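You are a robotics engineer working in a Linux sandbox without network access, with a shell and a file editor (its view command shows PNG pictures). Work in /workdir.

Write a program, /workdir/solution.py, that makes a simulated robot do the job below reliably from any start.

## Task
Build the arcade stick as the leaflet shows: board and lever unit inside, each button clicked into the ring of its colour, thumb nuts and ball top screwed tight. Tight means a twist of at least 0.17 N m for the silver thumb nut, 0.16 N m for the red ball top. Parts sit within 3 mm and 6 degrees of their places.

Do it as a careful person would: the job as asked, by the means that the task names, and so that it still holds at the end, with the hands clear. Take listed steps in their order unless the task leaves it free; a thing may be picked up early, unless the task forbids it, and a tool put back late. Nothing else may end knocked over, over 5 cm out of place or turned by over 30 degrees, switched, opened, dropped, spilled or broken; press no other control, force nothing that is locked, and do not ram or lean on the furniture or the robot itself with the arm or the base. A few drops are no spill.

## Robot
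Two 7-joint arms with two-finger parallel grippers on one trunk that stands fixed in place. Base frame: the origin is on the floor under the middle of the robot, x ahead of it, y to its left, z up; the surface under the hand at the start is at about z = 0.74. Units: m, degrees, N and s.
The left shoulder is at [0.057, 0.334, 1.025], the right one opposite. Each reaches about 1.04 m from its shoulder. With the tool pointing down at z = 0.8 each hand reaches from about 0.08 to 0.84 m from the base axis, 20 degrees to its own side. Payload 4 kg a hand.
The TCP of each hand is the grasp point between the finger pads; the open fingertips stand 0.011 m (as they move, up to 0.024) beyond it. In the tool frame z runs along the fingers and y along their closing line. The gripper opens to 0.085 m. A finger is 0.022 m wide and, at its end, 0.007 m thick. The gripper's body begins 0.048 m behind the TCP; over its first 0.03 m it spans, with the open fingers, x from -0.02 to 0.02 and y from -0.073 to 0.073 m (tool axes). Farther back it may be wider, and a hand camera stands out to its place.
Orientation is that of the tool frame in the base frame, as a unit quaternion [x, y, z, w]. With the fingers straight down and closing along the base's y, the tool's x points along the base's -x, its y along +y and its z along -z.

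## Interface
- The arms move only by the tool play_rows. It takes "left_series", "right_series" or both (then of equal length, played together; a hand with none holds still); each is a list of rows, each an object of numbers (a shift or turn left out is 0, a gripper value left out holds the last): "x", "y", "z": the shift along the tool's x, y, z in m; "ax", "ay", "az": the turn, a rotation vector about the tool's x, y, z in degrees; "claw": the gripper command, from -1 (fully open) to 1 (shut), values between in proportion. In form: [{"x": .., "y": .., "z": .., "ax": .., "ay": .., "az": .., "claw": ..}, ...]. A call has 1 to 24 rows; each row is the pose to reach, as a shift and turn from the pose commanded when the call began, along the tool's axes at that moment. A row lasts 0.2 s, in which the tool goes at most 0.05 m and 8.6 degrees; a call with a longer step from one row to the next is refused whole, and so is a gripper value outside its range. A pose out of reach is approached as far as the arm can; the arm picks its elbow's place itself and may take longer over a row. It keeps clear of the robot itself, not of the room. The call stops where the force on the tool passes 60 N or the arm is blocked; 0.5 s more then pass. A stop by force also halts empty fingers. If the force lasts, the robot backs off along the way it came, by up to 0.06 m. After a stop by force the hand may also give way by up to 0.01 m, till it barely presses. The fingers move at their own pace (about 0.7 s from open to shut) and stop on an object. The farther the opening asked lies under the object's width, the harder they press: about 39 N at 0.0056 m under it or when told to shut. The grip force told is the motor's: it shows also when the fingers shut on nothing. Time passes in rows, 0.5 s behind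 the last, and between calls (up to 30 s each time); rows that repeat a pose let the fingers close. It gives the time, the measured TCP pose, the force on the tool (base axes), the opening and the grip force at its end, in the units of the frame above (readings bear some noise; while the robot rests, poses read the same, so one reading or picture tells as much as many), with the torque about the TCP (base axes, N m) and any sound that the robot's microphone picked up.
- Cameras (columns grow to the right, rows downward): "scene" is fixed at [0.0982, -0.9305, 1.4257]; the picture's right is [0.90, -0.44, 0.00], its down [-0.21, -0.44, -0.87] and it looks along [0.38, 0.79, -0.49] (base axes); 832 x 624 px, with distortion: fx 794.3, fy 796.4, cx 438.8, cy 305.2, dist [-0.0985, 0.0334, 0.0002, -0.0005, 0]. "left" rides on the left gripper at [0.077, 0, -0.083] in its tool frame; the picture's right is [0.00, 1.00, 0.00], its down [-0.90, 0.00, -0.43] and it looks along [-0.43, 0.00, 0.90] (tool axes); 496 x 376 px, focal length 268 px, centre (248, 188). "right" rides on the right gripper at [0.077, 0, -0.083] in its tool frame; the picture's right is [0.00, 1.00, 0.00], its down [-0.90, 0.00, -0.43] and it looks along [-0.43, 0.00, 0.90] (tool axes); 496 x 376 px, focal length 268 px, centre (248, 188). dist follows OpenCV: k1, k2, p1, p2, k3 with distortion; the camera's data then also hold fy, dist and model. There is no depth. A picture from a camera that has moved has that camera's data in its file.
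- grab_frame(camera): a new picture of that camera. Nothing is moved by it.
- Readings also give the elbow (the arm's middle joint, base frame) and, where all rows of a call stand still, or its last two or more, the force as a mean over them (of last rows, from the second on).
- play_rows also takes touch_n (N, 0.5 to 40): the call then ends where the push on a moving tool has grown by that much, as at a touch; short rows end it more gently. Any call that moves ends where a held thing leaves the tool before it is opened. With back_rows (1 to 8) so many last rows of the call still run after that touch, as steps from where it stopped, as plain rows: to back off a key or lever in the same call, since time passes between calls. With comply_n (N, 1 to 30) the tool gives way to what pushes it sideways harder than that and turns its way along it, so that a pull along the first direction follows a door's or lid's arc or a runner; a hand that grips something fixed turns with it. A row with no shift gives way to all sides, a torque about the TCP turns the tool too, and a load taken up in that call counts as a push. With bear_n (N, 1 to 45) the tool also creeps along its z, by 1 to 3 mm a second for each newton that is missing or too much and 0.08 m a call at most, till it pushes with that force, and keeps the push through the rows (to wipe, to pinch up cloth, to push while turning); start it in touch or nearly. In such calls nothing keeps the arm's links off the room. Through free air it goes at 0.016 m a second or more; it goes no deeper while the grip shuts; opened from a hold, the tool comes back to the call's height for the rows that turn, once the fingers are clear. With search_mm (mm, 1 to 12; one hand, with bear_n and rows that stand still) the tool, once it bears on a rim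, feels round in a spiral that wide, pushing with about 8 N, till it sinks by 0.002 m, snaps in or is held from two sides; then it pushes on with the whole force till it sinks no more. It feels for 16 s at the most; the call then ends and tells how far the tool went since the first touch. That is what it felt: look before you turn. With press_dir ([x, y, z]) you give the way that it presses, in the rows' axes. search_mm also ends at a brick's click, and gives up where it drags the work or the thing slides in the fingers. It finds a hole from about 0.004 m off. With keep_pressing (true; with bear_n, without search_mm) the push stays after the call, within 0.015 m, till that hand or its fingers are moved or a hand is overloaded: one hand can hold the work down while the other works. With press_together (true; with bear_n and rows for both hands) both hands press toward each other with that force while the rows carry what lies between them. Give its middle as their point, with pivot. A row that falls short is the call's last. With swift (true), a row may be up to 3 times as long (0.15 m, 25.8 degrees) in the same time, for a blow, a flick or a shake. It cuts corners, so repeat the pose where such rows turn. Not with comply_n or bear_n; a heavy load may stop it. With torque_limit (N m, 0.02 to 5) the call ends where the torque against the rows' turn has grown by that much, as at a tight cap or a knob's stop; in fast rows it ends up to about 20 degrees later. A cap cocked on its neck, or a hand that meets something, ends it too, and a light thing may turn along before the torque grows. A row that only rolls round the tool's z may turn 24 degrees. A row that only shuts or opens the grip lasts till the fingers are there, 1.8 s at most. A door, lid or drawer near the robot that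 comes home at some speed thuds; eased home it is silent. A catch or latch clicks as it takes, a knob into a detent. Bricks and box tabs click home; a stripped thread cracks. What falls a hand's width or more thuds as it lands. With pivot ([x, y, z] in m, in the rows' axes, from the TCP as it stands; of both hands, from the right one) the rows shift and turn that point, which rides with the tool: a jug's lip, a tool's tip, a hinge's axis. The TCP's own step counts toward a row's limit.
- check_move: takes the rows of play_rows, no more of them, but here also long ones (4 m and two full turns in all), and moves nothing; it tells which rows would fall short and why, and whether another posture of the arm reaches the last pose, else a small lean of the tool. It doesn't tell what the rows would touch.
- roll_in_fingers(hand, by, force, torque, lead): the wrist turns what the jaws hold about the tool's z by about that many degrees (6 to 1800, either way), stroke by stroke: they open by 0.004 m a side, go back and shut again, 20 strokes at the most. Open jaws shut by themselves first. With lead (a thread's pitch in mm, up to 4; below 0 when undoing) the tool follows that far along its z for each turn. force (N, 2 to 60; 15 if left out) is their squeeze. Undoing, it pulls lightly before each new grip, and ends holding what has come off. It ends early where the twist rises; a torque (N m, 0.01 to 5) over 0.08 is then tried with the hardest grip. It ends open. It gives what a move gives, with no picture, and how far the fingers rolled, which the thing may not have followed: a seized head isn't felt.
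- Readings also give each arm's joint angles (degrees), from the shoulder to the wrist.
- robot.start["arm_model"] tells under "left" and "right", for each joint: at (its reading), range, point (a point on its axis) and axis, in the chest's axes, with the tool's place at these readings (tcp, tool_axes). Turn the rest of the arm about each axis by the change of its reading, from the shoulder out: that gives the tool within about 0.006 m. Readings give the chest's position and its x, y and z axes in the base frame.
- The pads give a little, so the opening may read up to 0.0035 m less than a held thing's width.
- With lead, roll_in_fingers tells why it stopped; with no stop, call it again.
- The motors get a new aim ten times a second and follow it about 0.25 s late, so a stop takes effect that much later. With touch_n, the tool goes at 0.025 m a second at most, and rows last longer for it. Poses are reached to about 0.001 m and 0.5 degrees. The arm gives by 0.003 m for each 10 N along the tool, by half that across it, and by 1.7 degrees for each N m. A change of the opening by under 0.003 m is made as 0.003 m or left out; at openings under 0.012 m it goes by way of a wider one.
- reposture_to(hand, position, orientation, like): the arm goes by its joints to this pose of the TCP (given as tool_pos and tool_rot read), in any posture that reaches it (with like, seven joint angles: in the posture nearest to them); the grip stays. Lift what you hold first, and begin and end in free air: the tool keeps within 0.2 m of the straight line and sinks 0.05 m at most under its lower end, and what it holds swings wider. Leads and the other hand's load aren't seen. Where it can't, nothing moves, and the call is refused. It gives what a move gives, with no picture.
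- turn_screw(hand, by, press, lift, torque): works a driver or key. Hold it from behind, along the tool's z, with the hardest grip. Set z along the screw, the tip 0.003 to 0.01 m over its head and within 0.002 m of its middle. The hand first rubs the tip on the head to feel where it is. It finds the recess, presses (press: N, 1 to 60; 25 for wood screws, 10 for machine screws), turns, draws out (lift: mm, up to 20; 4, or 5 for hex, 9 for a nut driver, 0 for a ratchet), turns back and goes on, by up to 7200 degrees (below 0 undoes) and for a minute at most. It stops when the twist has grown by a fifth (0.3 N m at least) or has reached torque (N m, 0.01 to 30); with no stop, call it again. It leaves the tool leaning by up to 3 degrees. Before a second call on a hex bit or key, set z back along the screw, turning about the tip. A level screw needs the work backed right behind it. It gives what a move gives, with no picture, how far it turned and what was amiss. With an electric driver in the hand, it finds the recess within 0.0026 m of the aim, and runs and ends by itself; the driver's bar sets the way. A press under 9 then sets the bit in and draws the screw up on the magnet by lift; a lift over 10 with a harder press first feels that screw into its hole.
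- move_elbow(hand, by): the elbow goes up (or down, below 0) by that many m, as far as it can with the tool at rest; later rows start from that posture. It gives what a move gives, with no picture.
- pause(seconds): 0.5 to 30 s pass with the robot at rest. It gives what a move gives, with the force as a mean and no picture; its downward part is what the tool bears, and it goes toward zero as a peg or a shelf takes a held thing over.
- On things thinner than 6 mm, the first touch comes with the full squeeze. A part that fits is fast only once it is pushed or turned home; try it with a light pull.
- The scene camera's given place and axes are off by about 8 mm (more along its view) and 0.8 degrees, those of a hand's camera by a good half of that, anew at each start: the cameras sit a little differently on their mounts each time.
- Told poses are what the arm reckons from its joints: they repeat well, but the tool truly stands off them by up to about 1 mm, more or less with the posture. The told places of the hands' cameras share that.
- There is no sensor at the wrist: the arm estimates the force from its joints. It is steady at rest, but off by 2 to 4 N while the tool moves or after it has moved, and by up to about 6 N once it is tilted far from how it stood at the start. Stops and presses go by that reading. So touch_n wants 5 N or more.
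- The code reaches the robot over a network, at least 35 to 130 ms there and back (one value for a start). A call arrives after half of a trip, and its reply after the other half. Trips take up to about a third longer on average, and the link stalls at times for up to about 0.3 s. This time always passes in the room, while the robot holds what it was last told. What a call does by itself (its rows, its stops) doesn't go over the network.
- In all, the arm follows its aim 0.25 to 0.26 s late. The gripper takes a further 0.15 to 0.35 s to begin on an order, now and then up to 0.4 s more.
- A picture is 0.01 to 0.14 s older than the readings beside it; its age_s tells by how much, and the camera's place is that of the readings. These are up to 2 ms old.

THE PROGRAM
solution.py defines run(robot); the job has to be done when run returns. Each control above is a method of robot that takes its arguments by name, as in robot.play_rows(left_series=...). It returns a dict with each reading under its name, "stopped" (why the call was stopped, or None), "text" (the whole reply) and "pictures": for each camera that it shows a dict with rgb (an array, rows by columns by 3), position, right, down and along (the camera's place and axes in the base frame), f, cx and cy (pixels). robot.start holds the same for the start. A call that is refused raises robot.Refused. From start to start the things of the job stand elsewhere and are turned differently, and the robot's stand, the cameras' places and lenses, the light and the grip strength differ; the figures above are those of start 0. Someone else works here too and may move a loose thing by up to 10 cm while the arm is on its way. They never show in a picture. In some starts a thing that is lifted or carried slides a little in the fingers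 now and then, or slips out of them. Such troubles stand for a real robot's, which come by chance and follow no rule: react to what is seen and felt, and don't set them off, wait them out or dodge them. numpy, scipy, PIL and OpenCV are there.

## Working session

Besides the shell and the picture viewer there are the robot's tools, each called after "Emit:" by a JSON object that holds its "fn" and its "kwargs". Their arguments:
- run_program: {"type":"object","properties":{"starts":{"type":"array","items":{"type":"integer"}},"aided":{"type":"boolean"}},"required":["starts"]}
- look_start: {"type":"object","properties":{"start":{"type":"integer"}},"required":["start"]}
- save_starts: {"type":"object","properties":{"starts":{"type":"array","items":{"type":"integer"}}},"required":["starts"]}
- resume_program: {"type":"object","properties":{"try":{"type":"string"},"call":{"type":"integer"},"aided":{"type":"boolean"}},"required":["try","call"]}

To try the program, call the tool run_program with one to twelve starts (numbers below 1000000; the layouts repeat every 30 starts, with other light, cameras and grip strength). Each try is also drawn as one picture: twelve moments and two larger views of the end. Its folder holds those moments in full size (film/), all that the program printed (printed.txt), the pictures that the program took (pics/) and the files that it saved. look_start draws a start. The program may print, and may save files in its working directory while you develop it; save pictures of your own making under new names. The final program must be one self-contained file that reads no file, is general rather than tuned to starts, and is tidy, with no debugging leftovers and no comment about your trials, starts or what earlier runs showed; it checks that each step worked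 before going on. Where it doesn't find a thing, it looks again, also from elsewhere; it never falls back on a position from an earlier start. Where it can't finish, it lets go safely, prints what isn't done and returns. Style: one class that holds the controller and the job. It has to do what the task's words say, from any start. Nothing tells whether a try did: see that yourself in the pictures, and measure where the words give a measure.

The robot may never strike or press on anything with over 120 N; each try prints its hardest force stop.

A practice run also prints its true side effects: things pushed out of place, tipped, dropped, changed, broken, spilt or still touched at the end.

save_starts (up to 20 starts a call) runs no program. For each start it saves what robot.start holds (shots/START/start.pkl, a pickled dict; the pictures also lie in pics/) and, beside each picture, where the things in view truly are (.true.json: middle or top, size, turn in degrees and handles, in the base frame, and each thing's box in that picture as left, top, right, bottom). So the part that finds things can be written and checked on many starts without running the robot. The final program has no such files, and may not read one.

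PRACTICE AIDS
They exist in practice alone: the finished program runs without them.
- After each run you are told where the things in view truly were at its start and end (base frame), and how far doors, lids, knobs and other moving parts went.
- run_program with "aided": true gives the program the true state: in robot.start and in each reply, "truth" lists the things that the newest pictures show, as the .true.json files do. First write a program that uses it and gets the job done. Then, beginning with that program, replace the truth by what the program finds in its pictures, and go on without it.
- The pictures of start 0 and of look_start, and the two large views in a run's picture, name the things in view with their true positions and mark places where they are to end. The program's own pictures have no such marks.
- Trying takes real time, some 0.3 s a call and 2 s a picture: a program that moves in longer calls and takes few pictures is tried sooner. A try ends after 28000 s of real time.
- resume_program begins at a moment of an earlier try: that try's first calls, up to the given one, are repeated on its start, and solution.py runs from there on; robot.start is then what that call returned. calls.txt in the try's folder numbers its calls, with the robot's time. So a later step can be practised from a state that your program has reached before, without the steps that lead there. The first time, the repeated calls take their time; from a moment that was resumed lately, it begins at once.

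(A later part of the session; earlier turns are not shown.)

```bash
cd /workdir && cat mk.sh && wc -l src/parts/*.py && cat src/parts/c_class.py
```

```text
#!/bin/bash
# mk.sh final | mk.sh dev "extra python"
cd /workdir; cat src/parts/a_geometry.py > /tmp/s.py; echo >> /tmp/s.py; cat src/parts/b_vision.py src/parts/c_class.py >> /tmp/s.py
if [ "$1" = dev ]; then cat dev/tail.py >> /tmp/s.py; echo "$2" >> /tmp/s.py; fi
python -m py_compile /tmp/s.py && cp /tmp/s.py solution.py; wc -l solution.py
  302 src/parts/a_geometry.py
  238 src/parts/b_vision.py
  599 src/parts/c_class.py
 1139 total


# ---------------------------------------------------------------------------- the controller and the job


class Builder:
    """Works with one hand at a time. Whatever goes wrong raises RuntimeError, and the step is tried again."""

    def __init__(self, robot):
        self.robot, self.readings = robot, dict(robot.start)
        self.hand = "left"
        self.aim = self.tool()
        self.mount = dict.fromkeys(SHOULDER, np.eye(4))
        self.table_tone = dict.fromkeys(SHOULDER, np.zeros(3))
        self.things = []
        self.table_top = self.workplace = self.held = None
        self.heard_snap = False

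    # ------------------------------------------------------------------------ moving

    def reading(self, name):
        return np.array(self.readings[f"{self.hand}_{name}"])

    def tool(self):
        return frame(1000 * self.reading("tool_pos"), Rotation.from_quat(self.reading("tool_rot")).as_matrix())

    def opening(self):
        return 1000 * self.reading("gripper_width")

    def twist(self):
        return self.reading("ft_torque")[2]

    def play(self, steps, opening=None, **options):
        """Plays steps, each a shift and a turn from the present aim, and tells whether the last was reached."""
        claw = {} if opening is None else {"claw": float(np.clip(1 - 2 * opening / FULL_OPENING, -1, 1))}
        rows = [dict(zip(("x", "y", "z", "ax", "ay", "az"), step), **claw)
                for step in np.divide(steps, (1000, 1000, 1000, 1, 1, 1)).tolist()]
        self.readings.update(self.robot.play_rows(**{f"{self.hand}_series": rows}, **options))
        self.heard_snap |= "snap" in self.readings["text"]
        self.aim = self.aim @ frame(steps[-1][:3], turn(steps[-1][3:]))
        miss = inv(self.aim) @ self.tool()
        reached = not self.readings["stopped"] and norm(origin(miss)) < 12 and norm(turn_of(miss)) < 4
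        if not reached or "bear_n" in options:
            self.aim = self.tool()
        if self.held and self.opening() < self.held.grip.width - 4:
            part, self.held = self.held.part, None
            self.miss(part, "slipped out of the fingers")
        return reached

    def follow(self, poses, opening=None, **options):
        for first in range(0, len(poses), 21):
            steps = [inv(self.aim) @ pose for pose in poses[first:first + 21]]
            if not self.play([(*origin(step), *turn_of(step)) for step in steps], opening, **options):
                return False
        return True

    def line(self, start, goal, step):
        """Poses along a straight way, on which the wrist rolls the way round that its joint allows."""
        joint = self.reading("joint angles")[6] * (1 if self.hand == "right" else -1)
        roll = winding(self.hand, goal) - joint - wrap(winding(self.hand, start) - joint)
        roll += wrap(yaw_of(goal) - yaw_of(start) - roll)
        lean = turn_of(inv(upright((0, 0, 0), roll) @ start) @ goal)
        shift = origin(goal) - origin(start)
        count = 1 + int(max(norm(shift) / step, np.hypot(roll, norm(lean)) / 8.2))
        return [frame(origin(start) + share * shift, turn([0, 0, share * roll]) @ start[:3, :3] @ turn(share * lean))
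                for share in np.arange(1, count + 1) / count]

    def move(self, goal, step=30, **options):
        return self.follow(self.line(self.aim, goal, step), **options)

    def rise(self, height):
        self.move(within_reach(self.hand, raised(self.aim, height)))

    def travel(self, goal, opening=None):
        """Goes up as far as the hand and its load need to clear everything, then across, then down."""
        goal = within_reach(self.hand, goal)
        points = surroundings(hand_faces(self.opening()) + finger_faces(opening or 0))[0]
        if self.held:
            outline = np.vstack(self.held.part.shape.solids) * (1, 1, 0)
            points = np.vstack([points, placed(self.held.pose, surroundings([outline])[0])])
        relief, height = self.relief(), max(self.aim[2, 3], goal[2, 3])
        for pose in [self.aim, *self.line(self.aim, goal, MARGIN)]:
            under = placed(pose, points)
            height = max(height, pose[2, 3] + MARGIN + (np.maximum(on_map(relief, under), TABLE + 35) - under[:, 2]).max())
        if height > self.aim[2, 3] + 3:
            self.rise(height - self.aim[2, 3])
        drop = height - goal[2, 3]
        above, *down = [within_reach(self.hand, raised(goal, up)) for up in np.linspace(drop, 0, int(drop / 30) + 2)]
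        across = [within_reach(self.hand, pose) for pose in self.line(self.aim, above, 38)]
        if not self.follow(across + down + [goal], opening):
            raise RuntimeError(f"the {self.hand} hand was held up on its way")
        miss = inv(self.aim) @ self.tool()
        self.aim = self.aim @ frame(0.3 * origin(miss), turn(0.3 * turn_of(miss)))

    def set_fingers(self, opening):
        self.play([(0,) * 6], opening)

    def roll(self, angle, pitch=0.0, **options):
        """Rolls the wrist, clockwise seen from above, and follows a thread of that pitch."""
        shares = np.linspace(0, 1, int(abs(angle) / 24) + 2)[1:]
        return self.play(np.outer(shares, (0, 0, pitch * angle / 360, 0, 0, angle)), **options)

    def use(self, hand):
        if hand != self.hand:
            self.travel(PARKED[self.hand])
            self.hand = hand
            self.aim = self.tool()

    # ------------------------------------------------------------------------ looking

    def look(self):
        self.readings.update(self.robot.grab_frame(camera=self.hand))
        picture = self.readings["pictures"][self.hand]
        axes = Rotation.from_matrix(np.transpose([picture[axis] for axis in ("right", "down", "along")])).as_matrix()
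        return self.calibrated(SimpleNamespace(
            rgb=picture["rgb"], image=cv2.GaussianBlur(picture["rgb"].astype(np.float32), (0, 0), 0.7),
            told=frame(1000 * np.array(picture["position"]), axes), focal=picture["f"],
            centre=np.array([picture["cx"], picture["cy"]]) - 0.5, tool=self.tool(), opening=self.opening()))

    def calibrated(self, view):
        """The view with the camera's true place, the colours, and the pixels that the hand leaves clear."""
        view = changed(view, camera=view.told @ self.mount[self.hand],
                       masks=colour_masks(view.rgb, self.table_tone[self.hand]))
        clear = np.zeros(view.rgb.shape[:2], np.uint8)
        clear[1:-43, 1:-1] = 1
        for face in finger_faces(view.opening):
            fill(clear, project(view, placed(view.tool, np.vstack([face, face - (0, 0, 30)]))), 0)
        return changed(view, clear=cv2.erode(clear, np.ones((7, 7), np.uint8)))

    def look_from(self, poses):
        views = []
        for pose in poses:
            self.travel(pose, FULL_OPENING)
            views.append(self.look())
        return views

    def look_around(self, place, height):
        """Views of a place from three sides."""
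        above = within_reach(self.hand, pointing_down((*place[:2, 3], TABLE + height), 0))
        return self.look_from([pointing_down(origin(above), roll - winding(self.hand, above)) for roll in (-100, 0, 100)])

    def survey(self, hand, roll=0):
        self.use(hand)
        return self.look_from([pose @ upright((0, 0, 0), roll if hand == "right" else -roll) for pose in SURVEY[hand]])

    def known(self, kind):
        return next((each for each in self.things if each.kind == kind), None)

    def loose(self, *kinds):
        return [each for each in self.things if each.kind in kinds and not each.fitted]

    def base(self):
        """The thing by which the assembly is located: the case, or the panel once it covers the case."""
        panel = self.known("panel")
        return panel if panel.fitted else self.known("case")

    def relief(self, part=None):
        """The map of heights without the part that is held or to be taken."""
        part = self.held.part if self.held else part
        return relief_of([each for each in self.things if each is not part])

    def update(self, moved, pose):
        """Notes a thing's pose; what is fitted together moves together."""
        change = pose @ inv(moved.pose)
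        for each in self.things:
            if each is moved or each.fitted and moved.fitted:
                each.pose = change @ each.pose

    def miss(self, part, how):
        """Gives up on where a thing is, so that it is looked for again."""
        part.quality = 0
        if part.kind in ROUND:
            self.things = [each for each in self.things if each is not part]
        raise RuntimeError(f"the {part.kind} {how}")

    def note_large(self, views):
        for kind in ("panel", "case", "board", "lever"):
            known = self.known(kind)
            if known and known.quality:
                continue
            others = [each for each in self.things if each is not known and not (known and known.fitted and each.fitted)]
            foot = known.pose[2, 3] if known and known.fitted else TABLE + MODELS[kind].foot
            fit = find_large([without(view, others) for view in views], kind, foot)
            if fit and known:
                self.update(known, fit.pose)
                known.quality = fit.support
            elif fit:
                self.things.append(thing(kind, fit.pose, fit.support))

    def note_round(self, view):
        """Brings the loose round parts up to date, and returns those that the view shows."""
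        shown = []
        for part in find_round(without(view, [each for each in self.things if each.kind not in (*ROUND, "spool")])):
            rival = next((other for other in self.loose(*ROUND) if overlap(part, other)), None)
            if not rival:
                self.things.append(part)
            elif rival.kind == part.kind:
                rival.pose, rival.quality = part.pose, min(rival.quality + part.quality, 1.5)
            elif rival.quality > part.quality:
                rival.quality -= part.quality
            else:
                vars(rival).update(vars(part))
            shown.append(rival or part)
        return shown

    def take_stock(self, views):
        self.note_large(views)
        for view in views:
            self.note_round(view)

    def find(self, kind):
        """The nearest loose part of that kind; where none is known, both hands search the table from other sides."""
        wanted = max(1, sum(step[0] == kind for step in LEAFLET)
                     - sum(each.kind == kind and each.fitted for each in self.things))
        searches = [(hand, roll) for roll in (0, 170, 85) for hand in ("left", "right")]
        while not any(part.quality for part in self.loose(kind)):
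            if not searches:
                raise LookupError(f"no {kind} is to be seen")
            self.take_stock(self.survey(*searches.pop(0)))
        surest = sorted(self.loose(kind), key=lambda part: -part.quality)[:wanted]
        return min(surest, key=lambda part: apart(part.pose, SHOULDER["left"]))

    def confirm(self, each, view, freedom):
        """Corrects a thing's pose from a close view."""
        small = each.kind in ROUND
        fit = fit_edges([view], each.shape, each.pose, freedom, self.relief(each if small else None),
                        NEAR if small else FAR)
        if fit.seen < 15 or fit.support < (0.4 if small else 0.5):
            self.miss(each, "is not where it was")
        self.update(each, fit.pose)

    def measure_hold(self):
        """Finds how the part sits in the fingers, and returns the view."""
        held, view = self.held, self.look()
        freedom, reaches = ((2, 2, 0, 0, 0, 0), NEAR) if held.part.kind in ROUND else ((2, 1, 1, 1, 3, 1), MIDDLING)
        fit = fit_edges([changed(view, camera=inv(view.tool) @ view.camera)], held.part.shape, held.pose, freedom,
                        None, reaches)
        if fit.support < 0.4:
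            raise RuntimeError(f"the {held.part.kind} sits askew in the fingers")
        held.pose = fit.pose
        return view

    def check_hold(self):
        """Follows a large part that has slid in the fingers; a round part has to sit as it did. Returns the view."""
        held, before = self.held, self.held.pose
        view = self.measure_hold()
        if held.part.kind in ROUND:
            if apart(held.pose, before) > 1.5:
                raise RuntimeError(f"the {held.part.kind} slid in the fingers")
            held.pose = (held.pose + before) / 2
        return view

    # ------------------------------------------------------------------------ handling

    def choose(self, hand, options, part):
        """Of options with a tool pose, an opening and a cost, the reachable one that leaves the hand most room."""
        relief, hands, scored = self.relief(part), {}, []
        for option in options:
            far, wound = stretch(hand, raised(option.tool, 30)), winding(hand, option.tool)
            if far > FULL_REACH or abs(wound) > 160:
                continue
            if option.opening not in hands:
                hands[option.opening] = surroundings(hand_faces(option.opening))
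            points, gaps = hands[option.opening]
            points = placed(option.tool, points)
            touched = gaps[on_map(relief, points) > points[:, 2]]
            room = touched.min(initial=MARGIN)
            effort = max(far - EASY_REACH, 0) / 5 + abs(wound - winding(hand, self.aim)) / 150
            if room > 0:
                scored.append((room - len(touched) / 200 - effort - option.cost, option))
        return max(scored, key=lambda pair: pair[0], default=(0, None))[1]

    def grasp_for(self, hand, part, most_lean, grips=None):
        options = [SimpleNamespace(tool=part.pose @ pointing_down(grip.point, grip.yaw + yaw, lean)
                                   @ frame((0, 0, grip.depth - tip_reach(grip.width))),
                                   opening=grip.opening, cost=grip.cost + lean / 2, grip=grip)
                   for grip in grips or part.shape.grips for lean in range(0, most_lean + 1, 5)
                   for yaw in range(0, 360, 10 if part.kind in ROUND else 360)]
        return self.choose(hand, options, part)

    def take_hold(self, part, most_lean, grips=None):
        """Looks at the part from high and from close above, then closes the fingers on it."""
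        kind = part.kind
        for height in (100, 35):
            grasp = self.grasp_for(self.hand, part, most_lean, grips)
            if not grasp:
                raise RuntimeError(f"there is no room to take the {kind}")
< truncated lines 298-309 >
...ool, 5, touch_n=8):
            raise RuntimeError(f"the fingers met something by the {kind}")
        self.set_fingers(0)
        if abs(self.opening() - grasp.grip.width) > 3:
            self.set_fingers(grasp.opening)
            raise RuntimeError(f"the fingers missed the {kind}")
        self.held = SimpleNamespace(part=part, grip=grasp.grip, pose=inv(self.tool()) @ part.pose)
        if kind in ROUND and on_map(self.relief(), placed(tool, (44, 0, 0))) > TABLE + 45:
            self.rise(45)
        self.measure_hold()
        if kind != "panel" and not self.known("panel").fitted:
            self.draw_out()

    def draw_out(self):
        """Draws the held part along the table by the shortest way, till nothing overhangs it."""
        part = self.held.part
        outline = placed(part.pose, edges(part.shape.solids[0])[:, :3])
        if on_map(room_in(relief_of([self.known("panel")]) == TABLE), outline).min() < 5:
            room = room_in(self.relief() == TABLE)
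            shifts = np.vstack([circle(length, 2) for length in range(5, 80, 5)])
            shift = max(shifts, key=lambda shift: min(on_map(room, outline + shift).min(), 8))
            self.move(shifted(self.aim, shift), 5, touch_n=8)

    def let_go(self, pose):
        held, self.held = self.held, None
        self.update(held.part, pose)
        self.set_fingers(held.grip.opening - 5)
        self.rise(40)

    def placing(self, place):
        """The turn and lift over a place with which the hand has room to let go of its part there."""
        options = [SimpleNamespace(tool=place @ spin @ inv(self.held.pose), opening=self.held.grip.opening - 5,
                                   cost=3 * spin[2, 3], spin=spin)
                   for yaw in range(0, 360, self.held.part.shape.symmetry or 10)
                   for spin in (upright((0, 0, lift), yaw) for lift in (0, 2, 4))]
        option = self.choose(self.hand, options, self.held.part)
        if not option:
            raise RuntimeError(f"there is no room to place the {self.held.part.kind}")
        return option.spin

    def set_down(self, place):
        place = place @ upright((0, 0, 0), yaw_of(self.placing(raised(place, 1))))
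        tool = place @ inv(self.held.pose)
        self.travel(raised(tool, 40))
        self.move(raised(tool, 0.7), 5, touch_n=7)
        self.let_go(place)

    def free_spot(self, near):
        """A roomy place on the table that both the left hand and the hand at work reach with ease."""
        taken = np.maximum(self.relief(), relief_of([thing("case", self.workplace)])) > TABLE
        room = room_in(self.table_top & ~taken)
        spots = block(*(MAP_CORNER[k] + np.arange(0, MAP_SIZE[k], 5) for k in (0, 1)), [TABLE])
        score = np.minimum(on_map(room, spots), 55) - norm(spots - origin(near), axis=1) / 30
        for hand in ("left", self.hand):
            score -= np.maximum(norm((spots - origin(SHOULDER[hand]))[:, :2], axis=1) + 15 - EASY_REACH, 0)
        return frame(spots[score.argmax()])

    def bring_over(self, part):
        """Moves a round part to a free spot, with the hand that is nearer to it."""
        self.use(min(SHOULDER, key=lambda hand: apart(part.pose, SHOULDER[hand])))
        self.take_hold(part, 35)
        self.set_down(self.free_spot(part.pose))

    def slide_panel(self, shift, grip):
        """Slides the panel by its holes, and the case along with it once it is on."""
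        panel = self.known("panel")
        self.use("left")
        self.take_hold(panel, 0, [grip])
        self.move(shifted(self.aim, shift * (1, 1, 0)), 4)
        self.let_go(shifted(panel.pose, (origin(self.tool() @ self.held.pose) - origin(panel.pose)) * (1, 1, 0)))
        self.travel(raised(self.aim, 60), FULL_OPENING)
        self.confirm(panel, self.look(), (5, 5, 0, 0, 0, 3))

    def uncover(self, part):
        """Slides the panel along its rest, away from a part that it overhangs."""
        rest, panel = self.known("rest").pose, self.find("panel")
        end = np.sign(origin(inv(rest) @ part.pose)[0])
        self.slide_panel(placed(rest, (-55 * end, 0, 0)) - origin(panel.pose), panel.shape.grips[1])
        self.take_stock(self.look_around(rest @ frame((130 * end, 0, 0)), 150))

    def fetch(self, kind):
        part = self.find(kind)
        if kind in ROUND and not self.grasp_for("left", part, part.shape.lean):
            self.bring_over(part)
        self.use("left")
        self.take_hold(part, part.shape.lean)
        return part

    # ------------------------------------------------------------------------ fitting

    def ease_in(self, tool, depth, sway):
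        """Lowers the held part to the tool pose; that depth before it, a spiral feels for the entry."""
        self.move(raised(tool, depth + 15))
        if not self.move(raised(tool, depth - 1), 4, touch_n=8):
            return False
        count = int(18 * sway)
        spiral = [shifted(tool, placed(upright((0, 0, depth - 1 - 1.5 * k / count), 57 * k),
                                       (sway * np.sin(np.pi * k / count), 0, 0))) for k in range(1, count + 1)]
        self.follow(spiral, touch_n=7)
        return self.move(raised(self.aim, tool[2, 3] - self.aim[2, 3]), 3, touch_n=7)

    def pull_clear(self, depth):
        """Draws the held part out with a light pull; a part that has caught in its place is left there."""
        start = self.aim
        clear = self.move(raised(start, depth + 5), 5, touch_n=10)
        if not clear:
            self.move(start, 3, touch_n=7)
        return clear

    def insert(self, carrier, offset):
        """Brings the held part into its place on the carrier, down to where it can be let go or screwed."""
        held, shape = self.held, self.held.part.shape
        spin = self.placing(carrier.pose @ raised(frame(offset), shape.release))
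        place, depth = raised(frame(offset), shape.release) @ spin, shape.entry - shape.release - spin[2, 3]
        for aside in [(0, 0, 0), *circle(0.8, 0, count=4)[[0, 2, 1, 3]]]:
            self.travel(raised(carrier.pose @ place @ inv(held.pose), depth + 42))
            view = self.check_hold()
            if held.part.kind != "panel":
                view = without(view, [changed(held.part, pose=view.tool @ held.pose)])
                self.confirm(self.base(), view, (2, 2, 0.3, 0, 0, 0.5))
            reached = self.ease_in(shifted(carrier.pose @ place @ inv(held.pose), aside), depth, shape.sway)
            if held.part.kind not in ROUND:
                self.measure_hold()
            outline = placed(inv(carrier.pose @ place) @ self.tool() @ held.pose, shape.solids[0] * (1, 1, 0))
            if outline[:, 2].max() < (depth - 2 if reached else 2) or not self.pull_clear(depth):
                return
        raise RuntimeError(f"the {held.part.kind} does not go into its place")

    def check_seat(self, part, seat):
        """Looks whether a part that was let go lies in its seat."""
        self.travel(raised(self.aim, 40), FULL_OPENING)
        view = self.look()
        fit = fit_edges([view], part.shape, seat, (2, 2, 2, 3, 3, 2), self.relief(), FAR)
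        error = inv(seat) @ fit.pose
        if fit.support < 0.5:
            self.miss(part, "is not in its seat")
        if norm(origin(error)) > 2.5 or norm(turn_of(error)) > 2.5:
            part.pose = fit.pose
            raise RuntimeError(f"the {part.kind} is not down in its seat")
        part.pose = upright((*fit.pose[:2, 3], seat[2, 3]), yaw_of(fit.pose))

    def place(self, kind, carrier, offset):
        self.heard_snap = False
        part = self.fetch(kind)
        self.insert(carrier, offset)
        seat = upright(placed(carrier.pose, offset), yaw_of(self.aim @ self.held.pose))
        if part.shape.pitch:
            part.pose, self.held = seat, None
        else:
            self.let_go(seat)
        if kind not in ROUND:
            self.check_seat(part, seat)
        part.fitted = True
        return part

    def screw_tight(self, part):
        """Turns the part down stroke by stroke till it binds, then on in small steps till the twist is ample."""
        slack, pitch = part.shape.grips[0].width + 8, part.shape.pitch
        idle, sunk = [], 0.0
        for _ in range(24):
            before = winding(self.hand, self.aim)
            free = self.roll(before + 155, pitch, torque_limit=0.35)
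            sunk += (before - winding(self.hand, self.aim)) * pitch / 360
            seated = not free and sunk > LEAST_THREAD
            self.set_fingers(slack)
            idle.append(self.twist())
            self.roll(-min(155 - winding(self.hand, self.aim), 110 if seated else 360))
            idle.append(self.twist())
            self.set_fingers(0)
            surplus = 0
            for _ in range(12 if seated else 0):
                self.roll(8)
                surplus = max(0, surplus + self.twist() - np.mean(idle) - TIGHT)
                if surplus > 0.45:
                    self.set_fingers(slack)
                    self.rise(40)
                    return
        raise LookupError(f"the {part.kind} does not get tight")

    def click_in(self, button):
        """Presses the button with the shut fingers till it is heard to snap home."""
        over = pointing_down(placed(button.pose, (0, 0, 34 + tip_reach(0))), yaw_of(self.aim))
        for force in (35, 45, 45):
            self.travel(over, 0)
            self.play([(0,) * 6] * 8, bear_n=force)
            self.move(raised(over, 20))
            if self.heard_snap:
                return
        raise LookupError(f"the {button.kind} does not click in")

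    def draw_case_near(self):
        """Slides the case to the workplace, where every stud is in reach, after clearing the way."""
        case = self.known("case")
        way = apart(case.pose, self.workplace)
        if way < 8:
            return
        for part in self.loose(*ROUND):
            now, then = (norm(np.maximum(abs(origin(inv(pose) @ part.pose))[:2] - (140, 95), 0))
                         for pose in (case.pose, self.workplace))
            if then < min(now, 28) and part.kind != "washer":
                self.bring_over(part)
        self.slide_panel((origin(self.workplace) - origin(case.pose)) * (way + 5) / way, MODELS["panel"].grips[0])

    # ------------------------------------------------------------------------ the job

    def calibrate(self, hand):
        """Surveys the hand's side of the table, and learns from it the colour cast and the place of its camera."""
        views = self.survey(hand)
        self.table_tone[hand], self.mount[hand] = table_tone_of(views), mount_from_pads(views)
        return [self.calibrated(view) for view in views]

    def calibrate_on_panel(self, views):
        """Finds the panel, and from three views of it how the left camera is turned on its mount."""
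        shape = MODELS["panel"]
        for roll in (170, 85, 0):
            for _, pose in match_patches(views, shape, TABLE + shape.foot, 0.2)[:1]:
                views = views + self.look_around(pose, 125)
                fit = fit_edges(views, shape, pose, (5, 5, 0, 0, 0, 2), None, (12, 8, 6, 4, 3, 2, 1.5), (2, 2, 2, 1, 1, 1))
                if fit.support > 0.8:
                    self.mount["left"] = self.mount["left"] @ fit.mount
                    self.things += [thing("panel", fit.pose, fit.support), thing("rest", raised(fit.pose, -shape.foot))]
                    return [self.calibrated(view) for view in views]
            views = self.survey("left", roll)
        raise LookupError("no panel is to be seen")

    def get_bearings(self):
        right = self.calibrate("right")
        left = self.calibrate_on_panel(self.calibrate("left"))
        self.note_large(left)
        for roll in (170, 85):
            if not self.known("case"):
                self.note_large(self.survey("left", roll))
        case = self.known("case")
        if not case:
            raise LookupError("no case is to be seen")
        views = [without(view, self.things) for view in right + left]
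        leaflets = [pose for _, pose in match_patches(views, MODELS["leaflet"], TABLE, 0.55, 5) if abs(yaw_of(pose)) < 45]
        self.things += [thing("leaflet", pose) for pose in leaflets[:1]]
        bare = np.uint8(from_above(views, "table", TABLE, 1) > 0)
        self.table_top = cv2.morphologyEx(cv2.medianBlur(bare, 9), cv2.MORPH_CLOSE, np.ones((61, 61), np.uint8)) > 0
        for view in views:
            self.note_round(view)
        self.things.append(thing("spool", frame((*self.find("washer").pose[:2, 3], TABLE))))
        stud = max((case.pose @ frame((*stud, 0)) for stud in STUDS), key=lambda pose: apart(pose, SHOULDER["left"]))
        far = apart(stud, SHOULDER["left"])
        haul = max(0, min(far - 685, 45), far - 712)
        self.workplace = shifted(case.pose, (origin(SHOULDER["left"]) - origin(stud)) * (1, 1, 0) * haul / far)

    def persist(self, action, *arguments):
        """Does an action; after trouble it puts back what is held, looks around and does it again."""
        scene = None
        for _ in range(7):
            try:
                if self.held:
                    self.set_down(self.held.part.pose)
                if scene is not None:
                    self.take_stock(self.look_around(scene, 200))
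                return action(*arguments)
            except RuntimeError as trouble:
                print(f"Trying again: {trouble}.")
                scene = self.tool()
        raise LookupError("the trouble does not pass")

    def do_step(self, kind, carrier, offset):
        if kind == "board":
            board = self.known("board")
            if not board or not self.grasp_for("left", board, 0):
                self.persist(self.uncover, board or self.known("case"))
        part = self.persist(self.place, kind, self.known(carrier), offset)
        if part.shape.pitch:
            self.screw_tight(part)
        elif kind.endswith("button"):
            self.persist(self.click_in, part)
        elif kind == "panel":
            self.persist(self.draw_case_near)

    def withdraw(self):
        """Puts back what is held, lets go and takes the hand clear."""
        try:
            if self.held:
                self.set_down(self.held.part.pose)
            self.set_fingers(self.opening() + 8)
            self.travel(PARKED[self.hand])
        except (RuntimeError, self.robot.Refused) as trouble:
            print(f"The hand is not parked: {trouble}.")

    def build(self):
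        steps = list(LEAFLET)
        try:
            self.get_bearings()
            while steps:
                self.do_step(*steps[0])
                del steps[0]
            print("The arcade stick is built.")
        except (RuntimeError, LookupError, self.robot.Refused) as trouble:
            print(f"Stopped: {trouble}. Not done: {', '.join(step[0] for step in steps)}.")
        self.withdraw()


def run(robot):
    Builder(robot).build()
```

```bash
cd /workdir && cat src/parts/a_geometry.py && cat dev/tail.py
```

```text
"""Builds the arcade stick in the order of its leaflet.

The left hand does the assembly; the right hand brings over what the left cannot reach.
Lengths are millimetres, angles degrees and poses 4 x 4 matrices in the base frame.
"""
from types import SimpleNamespace

import cv2
import numpy as np
from numpy.linalg import inv, norm
from scipy.spatial.transform import Rotation

# ---------------------------------------------------------------------------- geometry


def turn(vector):
    return Rotation.from_rotvec(vector, degrees=True).as_matrix()


def turn_of(matrix):
    return Rotation.from_matrix(matrix[:3, :3]).as_rotvec(degrees=True)


def frame(position=(0, 0, 0), rotation=np.eye(3)):
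    pose = np.eye(4)
    pose[:3, :3], pose[:3, 3] = rotation, position
    return pose


def upright(position, yaw=0.0):
    return frame(position, turn([0, 0, yaw]))


def shifted(pose, shift):
    return frame(shift) @ pose


def raised(pose, height):
    return shifted(pose, (0, 0, height))


def turned(pose, vector, about):
    return frame(about, turn(vector)) @ shifted(pose, -np.asarray(about))


def pointing_down(position, yaw, lean=0.0):
    """A pose of the tool; lean lifts the side that carries the camera."""
    return frame(position, turn([0, 0, yaw]) @ turn([0, 180 + lean, 0]))


def origin(pose):
    return pose[:3, 3].copy()


def yaw_of(pose):
    return np.degrees(np.arctan2(-pose[0, 1], pose[1, 1]))


def tilt_of(pose):
    return np.degrees(np.arccos(np.clip(pose[2, 2], -1, 1)))


def placed(pose, points):
    return np.asarray(points, float) @ pose[:3, :3].T + pose[:3, 3]


def apart(first, second):
    """Level distance between the origins of two poses."""
    return norm(first[:2, 3] - second[:2, 3])


def wrap(angle):
    return (angle + 180) % 360 - 180


def circle(radius, z, x=0.0, y=0.0, count=32):
    angles = np.arange(count) * 2 * np.pi / count
    return np.column_stack([x + radius * np.cos(angles), y + radius * np.sin(angles), np.full(count, z)])


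def rectangle(length, width, z, x=0.0, y=0.0):
    corners = ((-1, -1), (1, -1), (1, 1), (-1, 1))
    return np.array([(x + i * length / 2, y + j * width / 2, z) for i, j in corners], float)


def edges(outline, inside=0, spacing=5.0):
    """Rows of point, tangent and polarity along an outline; inside is 1 if it is brighter, -1 if darker."""
    rows = []
    for start, end in zip(outline, np.roll(outline, -1, axis=0)):
        length = norm(end - start)
        count = max(1, int(length / spacing))
        rows += [[*(start + (end - start) * (k + 0.5) / count), *(end - start) / length, inside] for k in range(count)]
    return np.array(rows)


def block(xs, ys, zs):
    return np.stack(np.meshgrid(xs, ys, zs), -1).reshape(-1, 3).astype(float)


def changed(record, **changes):
    return SimpleNamespace(**{**vars(record), **changes})


# ---------------------------------------------------------------------------- the robot

SHOULDER = {"left": frame((60, 330, 1025)), "right": frame((60, -330, 1025))}
PARKED = {"left": pointing_down((490, 720, 970), 120), "right": pointing_down((440, -440, 970), -140)}
SURVEY = {"left": [pointing_down((x, y, 970), yaw) for x, y, yaw in
                   ((490, 720, 120), (570, 560, 90), (570, 400, 90), (570, 240, 90), (570, 80, 90))],
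          "right": [pointing_down((x, y, 970), -90) for x, y in ((620, 20), (640, -130), (620, -280))]}
EASY_REACH, FULL_REACH, WRIST_TO_TCP, FULL_OPENING = 700.0, 730.0, 310.0, 85.0
MARGIN = 12


def stretch(hand, tool):
    """Distance from the shoulder to the wrist."""
    return norm(placed(tool, (0, 0, -WRIST_TO_TCP)) - origin(SHOULDER[hand]))


def within_reach(hand, tool):
    """The pose, drawn level toward the shoulder as far as it is out of reach."""
    inward = (origin(SHOULDER[hand]) - origin(tool)) * (1, 1, 0)
    while stretch(hand, tool) > FULL_REACH:
        tool = shifted(tool, inward / norm(inward))
    return tool


def winding(hand, tool):
    """How far the wrist is rolled from its middle, where the camera is on the side away from the shoulder."""
    x, y, _ = origin(tool) - origin(SHOULDER[hand])
    return wrap(yaw_of(tool) - np.degrees(np.arctan2(y, x)) - 180)


def tip_reach(opening):
    """How far the fingertips stand beyond the TCP."""
    return np.sqrt(58.0 ** 2 - (opening / 2 - 5) ** 2) - 33.7


def finger_faces(opening):
    """The lower faces of the stepped fingers in the tool frame."""
    return [rectangle(width, thickness, tip_reach(opening) - back, y=side * (opening + thickness) / 2)
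            for side in (-1, 1) for width, thickness, back in ((22, 8, 0), (22, 18, 15), (40, 34, 38))]


def hand_faces(opening):
    return finger_faces(opening) + [rectangle(40, 100, -48), rectangle(84, 100, -78), rectangle(64, 48, -66, 72)]


def surroundings(faces):
    """Points on and around level rectangular faces, and how far beside its face each lies."""
    points, gaps = [], []
    for face in faces:
        low, high = face.min(axis=0), face.max(axis=0)
        points.append(block(*(np.arange(low[k] - MARGIN, high[k] + MARGIN + 1, 2) for k in (0, 1)), [low[2]]))
        gaps.append(norm(points[-1] - np.clip(points[-1], low, high), axis=1))
    return np.vstack(points), np.concatenate(gaps)


# ---------------------------------------------------------------------------- the things

TABLE = 740.0
MAP_CORNER, MAP_SIZE = np.array([150.0, -650.0]), (950, 1700)
CASE_RIM, PANEL_TOP, REST_HEIGHT = 51.6, 5.0, 22.0
TIGHT = 0.2  # N m: what the task asks, and a reserve for the noise of the reading
LEAST_THREAD = 2.8  # a nut or ball that binds sooner is not down yet
STUDS = [(-123, 78), (123, 78), (123, -78), (-123, -78)]
PEGS = [(7, 24), (7, 4), (89, 14)]
SHAFT = (-78, -8)
RINGS = [("white", -8, 68), ("white", 31, 68),
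         ("red", -8, 6), ("yellow", 31, 20), ("green", 70, 20), ("blue", 109, 16),
         ("red", -8, -33), ("yellow", 31, -19), ("green", 70, -19), ("blue", 109, -23)]

# Each step names the part, the thing that it goes on and its place on that thing.
LEAFLET = ([("board", "case", (48, 14, 15)), ("lever", "case", (*SHAFT, 10.3)), ("panel", "case", (0, 0, CASE_RIM))]
           + [("nut", "panel", (*stud, PANEL_TOP + 0.4)) for stud in STUDS]
           + [(f"{colour} button", "panel", (x, y, PANEL_TOP - 20)) for colour, x, y in RINGS]
           + [("cover", "panel", (*SHAFT, 0)), ("washer", "cover", (0, 0, PANEL_TOP)), ("ball", "cover", (0, 0, 27.4))])


def grip(width, height, depth, x=0.0, y=0.0, yaw=0.0, slack=14.0, cost=0.0):
    """Where the pads hold a part, by what depth the fingertips pass that point, and how far they open for it."""
    return SimpleNamespace(width=width, point=(x, y, height), depth=depth, yaw=yaw, opening=width + slack, cost=cost)


def model(solids, **details):
    """A thing in its own frame, whose origin is under its middle.

    Shape: solids are outlines filled downward; loose, it stands foot above the table.
    Looks: marks are edges seen from above; the points of hull span its silhouette, whose polarity is inside.
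    At the height face it shows patches (colour, sign, outlines, cut-outs), which repeat after the turn symmetry.
    Handling: it is taken by one of its grips, and lean is the most that the hand may lean to fit it. It meets its
    place at entry over the seat, is eased in with a sway that wide, and is let go or screwed from release.
    """
    return changed(SimpleNamespace(solids=solids, foot=0, marks=np.zeros((0, 7)), hull=None, inside=0, symmetry=0,
                                   lean=0, sway=1.2, pitch=0), **details)


def round_model(colour, profile, marks=(), cutouts=(), **details):
    radius = max(r for r, _ in profile)
    around = [circle(radius + 8, 0)], [circle(radius + 3, 0)]
    patches = 2 * [(colour, 1, [circle(0.85 * radius, 0)], cutouts)] + [(colour, -1, *around), ("table", 1, *around)]
    solids = [circle(r, z) for r, z in profile]
    return model(solids, radius=radius, patches=patches, hull=np.vstack(solids),
                 marks=np.vstack([np.zeros((0, 7)), *marks]), **details)


def button_model(colour, rim):
    profile = [(rim - 4.3, 0), (rim - 2, 3.3), (rim, 20.5), (rim, 23), (rim - 4, 28.3), (5, 30)]
    return round_model(colour, profile, [edges(circle(rim - 4, 28.3))], face=21,
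                       grips=[grip(2 * rim, 22, 6)], lean=20, entry=20, release=11, sway=0)


def pads_model(opening):
    """The outline of the two finger pads as the hand's own camera sees it, in the tool frame."""
    half, tip = opening / 2, tip_reach(opening)
    lines = np.array([[(-10.7, half, tip - 6), (-10.7, half, tip - 28)], [(6, half, tip), (-6, half, tip)],
                      [(10.45, half + 1, tip - 0.85), (10.45, half + 4, tip - 0.85)]])
    rows = [[*point, *(end - start) / norm(end - start), -side]
            for side in (-1, 1) for start, end in lines * (1, side, 1) for point in np.linspace(start, end, 10)]
    return model([], marks=np.array(rows))


MODELS = {
    "case": model(
        [rectangle(280, 10, CASE_RIM, y=y) for y in (-90, 90)] + [rectangle(10, 190, CASE_RIM, x) for x in (-135, 135)]
        + [rectangle(280, 190, 10), rectangle(60, 60, 16, *SHAFT)] + [circle(2.5, 68, *stud) for stud in STUDS]
        + [rectangle(26, 26, CASE_RIM, *stud) for stud in STUDS],
        marks=np.vstack([edges(rectangle(280, 190, CASE_RIM)), edges(rectangle(260, 170, CASE_RIM), -1)]
                        + [edges(circle(5, 15, *peg), 1) for peg in PEGS]),
        face=CASE_RIM, symmetry=180,
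        patches=[("wood", 1, [rectangle(280, 190, 0)], [rectangle(260, 170, 0)]),
                 ("wood", -1, [rectangle(304, 214, 0)], [rectangle(284, 194, 0)]),
                 ("table", -1, [rectangle(240, 150, 0)], [])]),
    "panel": model(
        [rectangle(280, 190, PANEL_TOP)], foot=REST_HEIGHT,
        marks=np.vstack([edges(circle((12 if colour == "white" else 15) + out, PANEL_TOP, x, y), inside)
                         for colour, x, y in RINGS for out, inside in ((4, 1), (0, -1))]
                        + [edges(circle(35.6 + 0.9 * inside, PANEL_TOP, *SHAFT, 48), inside) for inside in (1, -1)]),
        hull=block((-140, 140), (-95, 95), (0, PANEL_TOP)), inside=-1, face=PANEL_TOP, symmetry=360,
        patches=[(colour, 1, [circle(20, 0, x, y)], [circle(14, 0, x, y)]) for colour, x, y in RINGS[2:]]
        + [("purple", 1, [rectangle(280, 190, 0)], [rectangle(160, 95, 0, 50, -5)]),
           ("purple", -1, [rectangle(304, 214, 0)], [rectangle(284, 194, 0)])] * 2,
        grips=[grip(9, 2.5, depth, -8, -13.5, 180, 23, cost) for depth, cost in ((11.5, 0), (1, 20))],
        entry=16.4, release=1.5),
    "board": model(
        [rectangle(96, 45, 1.6)] + [rectangle(62, 8, 10.6, 1.2, y) for y in (-18.5, 18.5)],
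        marks=np.vstack([edges(rectangle(96, 45, 1.6), 0, 3)]
                        + [edges(rectangle(62, 8, 10.6, 1.2, y), 0, 3) for y in (-18.5, 18.5)]
                        + [edges(circle(2.2, 1.6, x - 48, y - 14, 12), 1) for x, y in PEGS]),
        face=5.0, symmetry=360,
        patches=[("green", 1, [rectangle(96, 45, 0)], [rectangle(64, 10, 0, 1.2, 18.5)]),
                 ("green", -1, [rectangle(112, 61, 0)], [rectangle(100, 49, 0)])] * 2
        + [("pale", 1, [rectangle(62, 8, 0, 1.2, 18.5)], [])],
        grips=[grip(45, 6, 4, yaw=yaw) for yaw in (0, 180)]
        + [grip(8, 7, 3.5, *place, slack=9, cost=6 + abs(place[0]) / 9)
           for place in block((-18, 0, 18), (-18.5, 18.5), (0, 180))], entry=8, release=1),
    "lever": model(
        [rectangle(54, 84, 41.2), circle(4.5, 69), circle(3, 80)],
        marks=np.vstack([edges(rectangle(54, 84, 41.2), 0, 3)]
                        + [edges(circle(2.8, 41.2, x, y, 12), -1) for x in (-19, 19) for y in (-19, 19)]),
        face=41.2, symmetry=180,
        patches=[("pale", 1, [rectangle(52, 82, 0)], []),
                 ("pale", -1, [rectangle(78, 108, 0)], [rectangle(58, 88, 0)])],
        grips=[grip(54, 36, 8, yaw=yaw) for yaw in (90, 270)], entry=5.7, release=0.7),
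    **{f"{colour} button": button_model(colour, 16.5) for colour in ("red", "yellow", "green", "blue")},
    "white button": button_model("pale", 13.6),
    "nut": round_model("pale", [(12.5, 4), (12.5, 12.7)],
                       [edges(circle(12.5, 12.7)), edges(circle(2.6, 12.7, count=16), -1)], face=12.7,
                       grips=[grip(25, 8.5, 4.5)], entry=11, release=4.5, pitch=0.8),
    "cover": round_model("dark", [(7, 0), (7, 28.6)], inside=-1, face=14,
                         grips=[grip(14, 22, 6)], lean=20, entry=27.7, release=2),
    "washer": round_model("dark", [(19, 0), (19, 2)], [edges(circle(7.4, 2, count=16))], [circle(9, 0)],
                          foot=13, face=2, grips=[grip(38, 1, 3.5)], lean=35, entry=23.5, release=5, sway=2),
    "ball": round_model("red", [(17.1 * np.cos(angle), 15.9 + 17.1 * np.sin(angle))
                                for angle in np.radians(np.arange(-60, 81, 10))], face=16,
                        grips=[grip(34.5, 16, 10)], entry=11, release=5, pitch=1.0),
    "spool": model([circle(20, 5), circle(10, 13), circle(6, 19)]),
    "rest": model([rectangle(14, 104, REST_HEIGHT, x) for x in (-70, 70)] + [rectangle(140, 14, 8)]),
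    "leaflet": model([rectangle(10, 440, 1.45 * (x + 5), x) for x in range(5, 200, 10)], face=0, symmetry=360,
                     patches=[("table", -1, [rectangle(40, 400, 0, 24)], []), ("pale", 1, [rectangle(12, 400, 0, 8)], []),
                              ("table", 1, [rectangle(16, 400, 0, -12)], []),
                              ("table", 1, [rectangle(30, 30, 0, 10, y) for y in (-245, 245)], [])]),
}
ROUND = [kind for kind, shape in MODELS.items() if hasattr(shape, "radius")]


def thing(kind, pose, quality=0.0):
    return SimpleNamespace(kind=kind, shape=MODELS[kind], pose=pose, quality=quality, fitted=kind == "case")


def relief_of(things):
    """A map of the heights of the table with these things on it, one cell a millimetre."""
    relief = np.full(MAP_SIZE[::-1], TABLE, np.float32)
    outlines = [placed(each.pose, outline) for each in things for outline in each.shape.solids]
    for outline in sorted(outlines, key=lambda outline: outline[:, 2].max()):
        fill(relief, outline[:, :2] - MAP_CORNER, outline[:, 2].max())
    return relief


def room_in(free):
    """For each cell of a map the distance to the nearest that is not free."""
    return cv2.distanceTransform(np.uint8(free), cv2.DIST_L2, 5)


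# ---- dev tail
import sys as _sys, pickle as _pickle, time as _time, os as _os, traceback as _tb
np.set_printoptions(linewidth=200,suppress=True,precision=2)
class _Proxy:
    def __init__(s,r,n=0): s._r=r; s.n=n; s.start=r.start; s.Refused=r.Refused
    def __getattr__(s,k):
        f=getattr(s._r,k)
        def g(**kw):
            s.n+=1
            try: return f(**kw)
            except Exception as e: _log('EXC',k,repr(e)); raise
        return g
_B=None; _LOG=None
def _log(*a): print(f"{_B.robot.n} {_B.readings['time']:.0f}s",*a,file=_LOG,flush=True)
def _stack():
    f=_sys._getframe(2); out=[]
    while f and f.f_code.co_name not in('persist','build','run'):
        if f.f_code.co_name not in('follow','play','<genexpr>','do_step'): out.append(f.f_code.co_name)
        f=f.f_back
    return '/'.join(out[::-1])
_fit_edges=fit_edges
def fit_edges(views,shape,pose,*a,**k):
    r=_fit_edges(views,shape,pose,*a,**k); st=_stack()
    if 'find_' not in st: _log('  FIT',st,'d',origin(r.pose)-origin(pose),'r',turn_of(r.pose@inv(pose)),'at',origin(r.pose),f'yaw {yaw_of(r.pose):.2f} n {r.seen} sup {r.support:.2f}',*(('mount',origin(r.mount),turn_of(r.mount)) if origin(r.mount).any() else ()))
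    return r
_print=print
def print(*a,**k):
    if 'file' not in k: _log('PRINT',*a); _print(f"[{_B.robot.n} {_B.readings['time']:.0f}s]",*a)
    else: _print(*a,**k)
class Dev(Builder):
    def play(s,steps,opening=None,**o):
        goal=s.aim@frame(steps[-1][:3],turn(steps[-1][3:]))
        try: return super().play(steps,opening,**o)
        finally:
            t=s.tool(); heard=[l for l in s.readings['text'].split('\n') if 'heard' in l]
            _log(s.hand[0],_stack(),len(steps),np.round(origin(t),1),f'y{yaw_of(t):.0f} l{180-tilt_of(t):.0f} e',np.round(origin(t)-origin(goal),1),'F',s.reading('force'),'Tz',s.reading('ft_torque')[2],f"w{s.opening():.1f} g{s.reading('gripper_force'):.0f} J{s.reading('joint angles')[6]:.0f}",*heard,*([(t['yaw'],t['centre'][2]) for t in s.readings.get('truth') or [] if ('nut' in t['name'] or 'ball' in t['name']) and norm(np.array(t['centre'][:2])*1000-s.tool()[:2,3])<5] if 'screw' in _stack() else []),*(['STOP',s.readings['stopped']] if s.readings['stopped'] else []))
    def look(s):
        v=super().look(); n=s.robot.n
        _pickle.dump(dict(png=cv2.imencode('.png',v.rgb)[1],view={k:x for k,x in vars(v).items() if k not in('rgb','image','masks','clear')},state=s.state(False),stack=_stack(),truth=s.readings.get('truth')),open(f'v/{n:04d}.pkl','wb'))
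        return v
    def state(s,full=True):
        d={k:v for k,v in vars(s).items() if k not in('robot','readings','things','held','table_top')}
        d['things']=[{k:v for k,v in vars(t).items() if k!='shape'} for t in s.things]
        d['held']=s.held and {**vars(s.held),'part':[t is s.held.part for t in s.things].index(True)}
        if full: d['table_top']=s.table_top; d['readings']={k:v for k,v in s.readings.items() if k!='pictures'}
        return d
    def restore(s,d):
        vars(s).update(d); s.things=[SimpleNamespace(**t,shape=MODELS[t['kind']]) for t in d['things']]
        if d['held']: s.held=SimpleNamespace(**{**d['held'],'part':s.things[d['held']['part']]})
    def do_step(s,*step):
        k=_ALL.index(step); _log('STEP',k,*step,f'real {_time.time()-_T0:.0f}'); _pickle.dump((s.robot.n,s.state()),open(f'step{k}.pkl','wb'))
        super().do_step(*step)
        if step[0] in ('nut','cover','washer','ball'): s.travel(raised(s.aim,10),FULL_OPENING); s.look()
_ALL=list(LEAFLET); _T0=_time.time(); STEPS=None; RESUME=None
def run(robot):
    global _B,_LOG
    _LOG=open('log.txt','w'); _os.makedirs('v',exist_ok=True)
    if STEPS is not None: LEAFLET[:]=[_ALL[k] for k in STEPS]
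    if RESUME:
        n,d=_pickle.load(open(f'/workdir/runs/{RESUME[0]}/step{RESUME[1]}.pkl','rb'))
        _B=Dev.__new__(Dev); _B.robot=_Proxy(robot,n); _B.restore(d); _B.get_bearings=lambda:None; LEAFLET[:]=[x for x in LEAFLET if _ALL.index(x)>=RESUME[1]]
    else: _B=Dev(_Proxy(robot))
    try: _B.build()
    except Exception: _log(_tb.format_exc()); _print(_tb.format_exc()[-500:])
    _log('END',f'real {_time.time()-_T0:.0f}')
```

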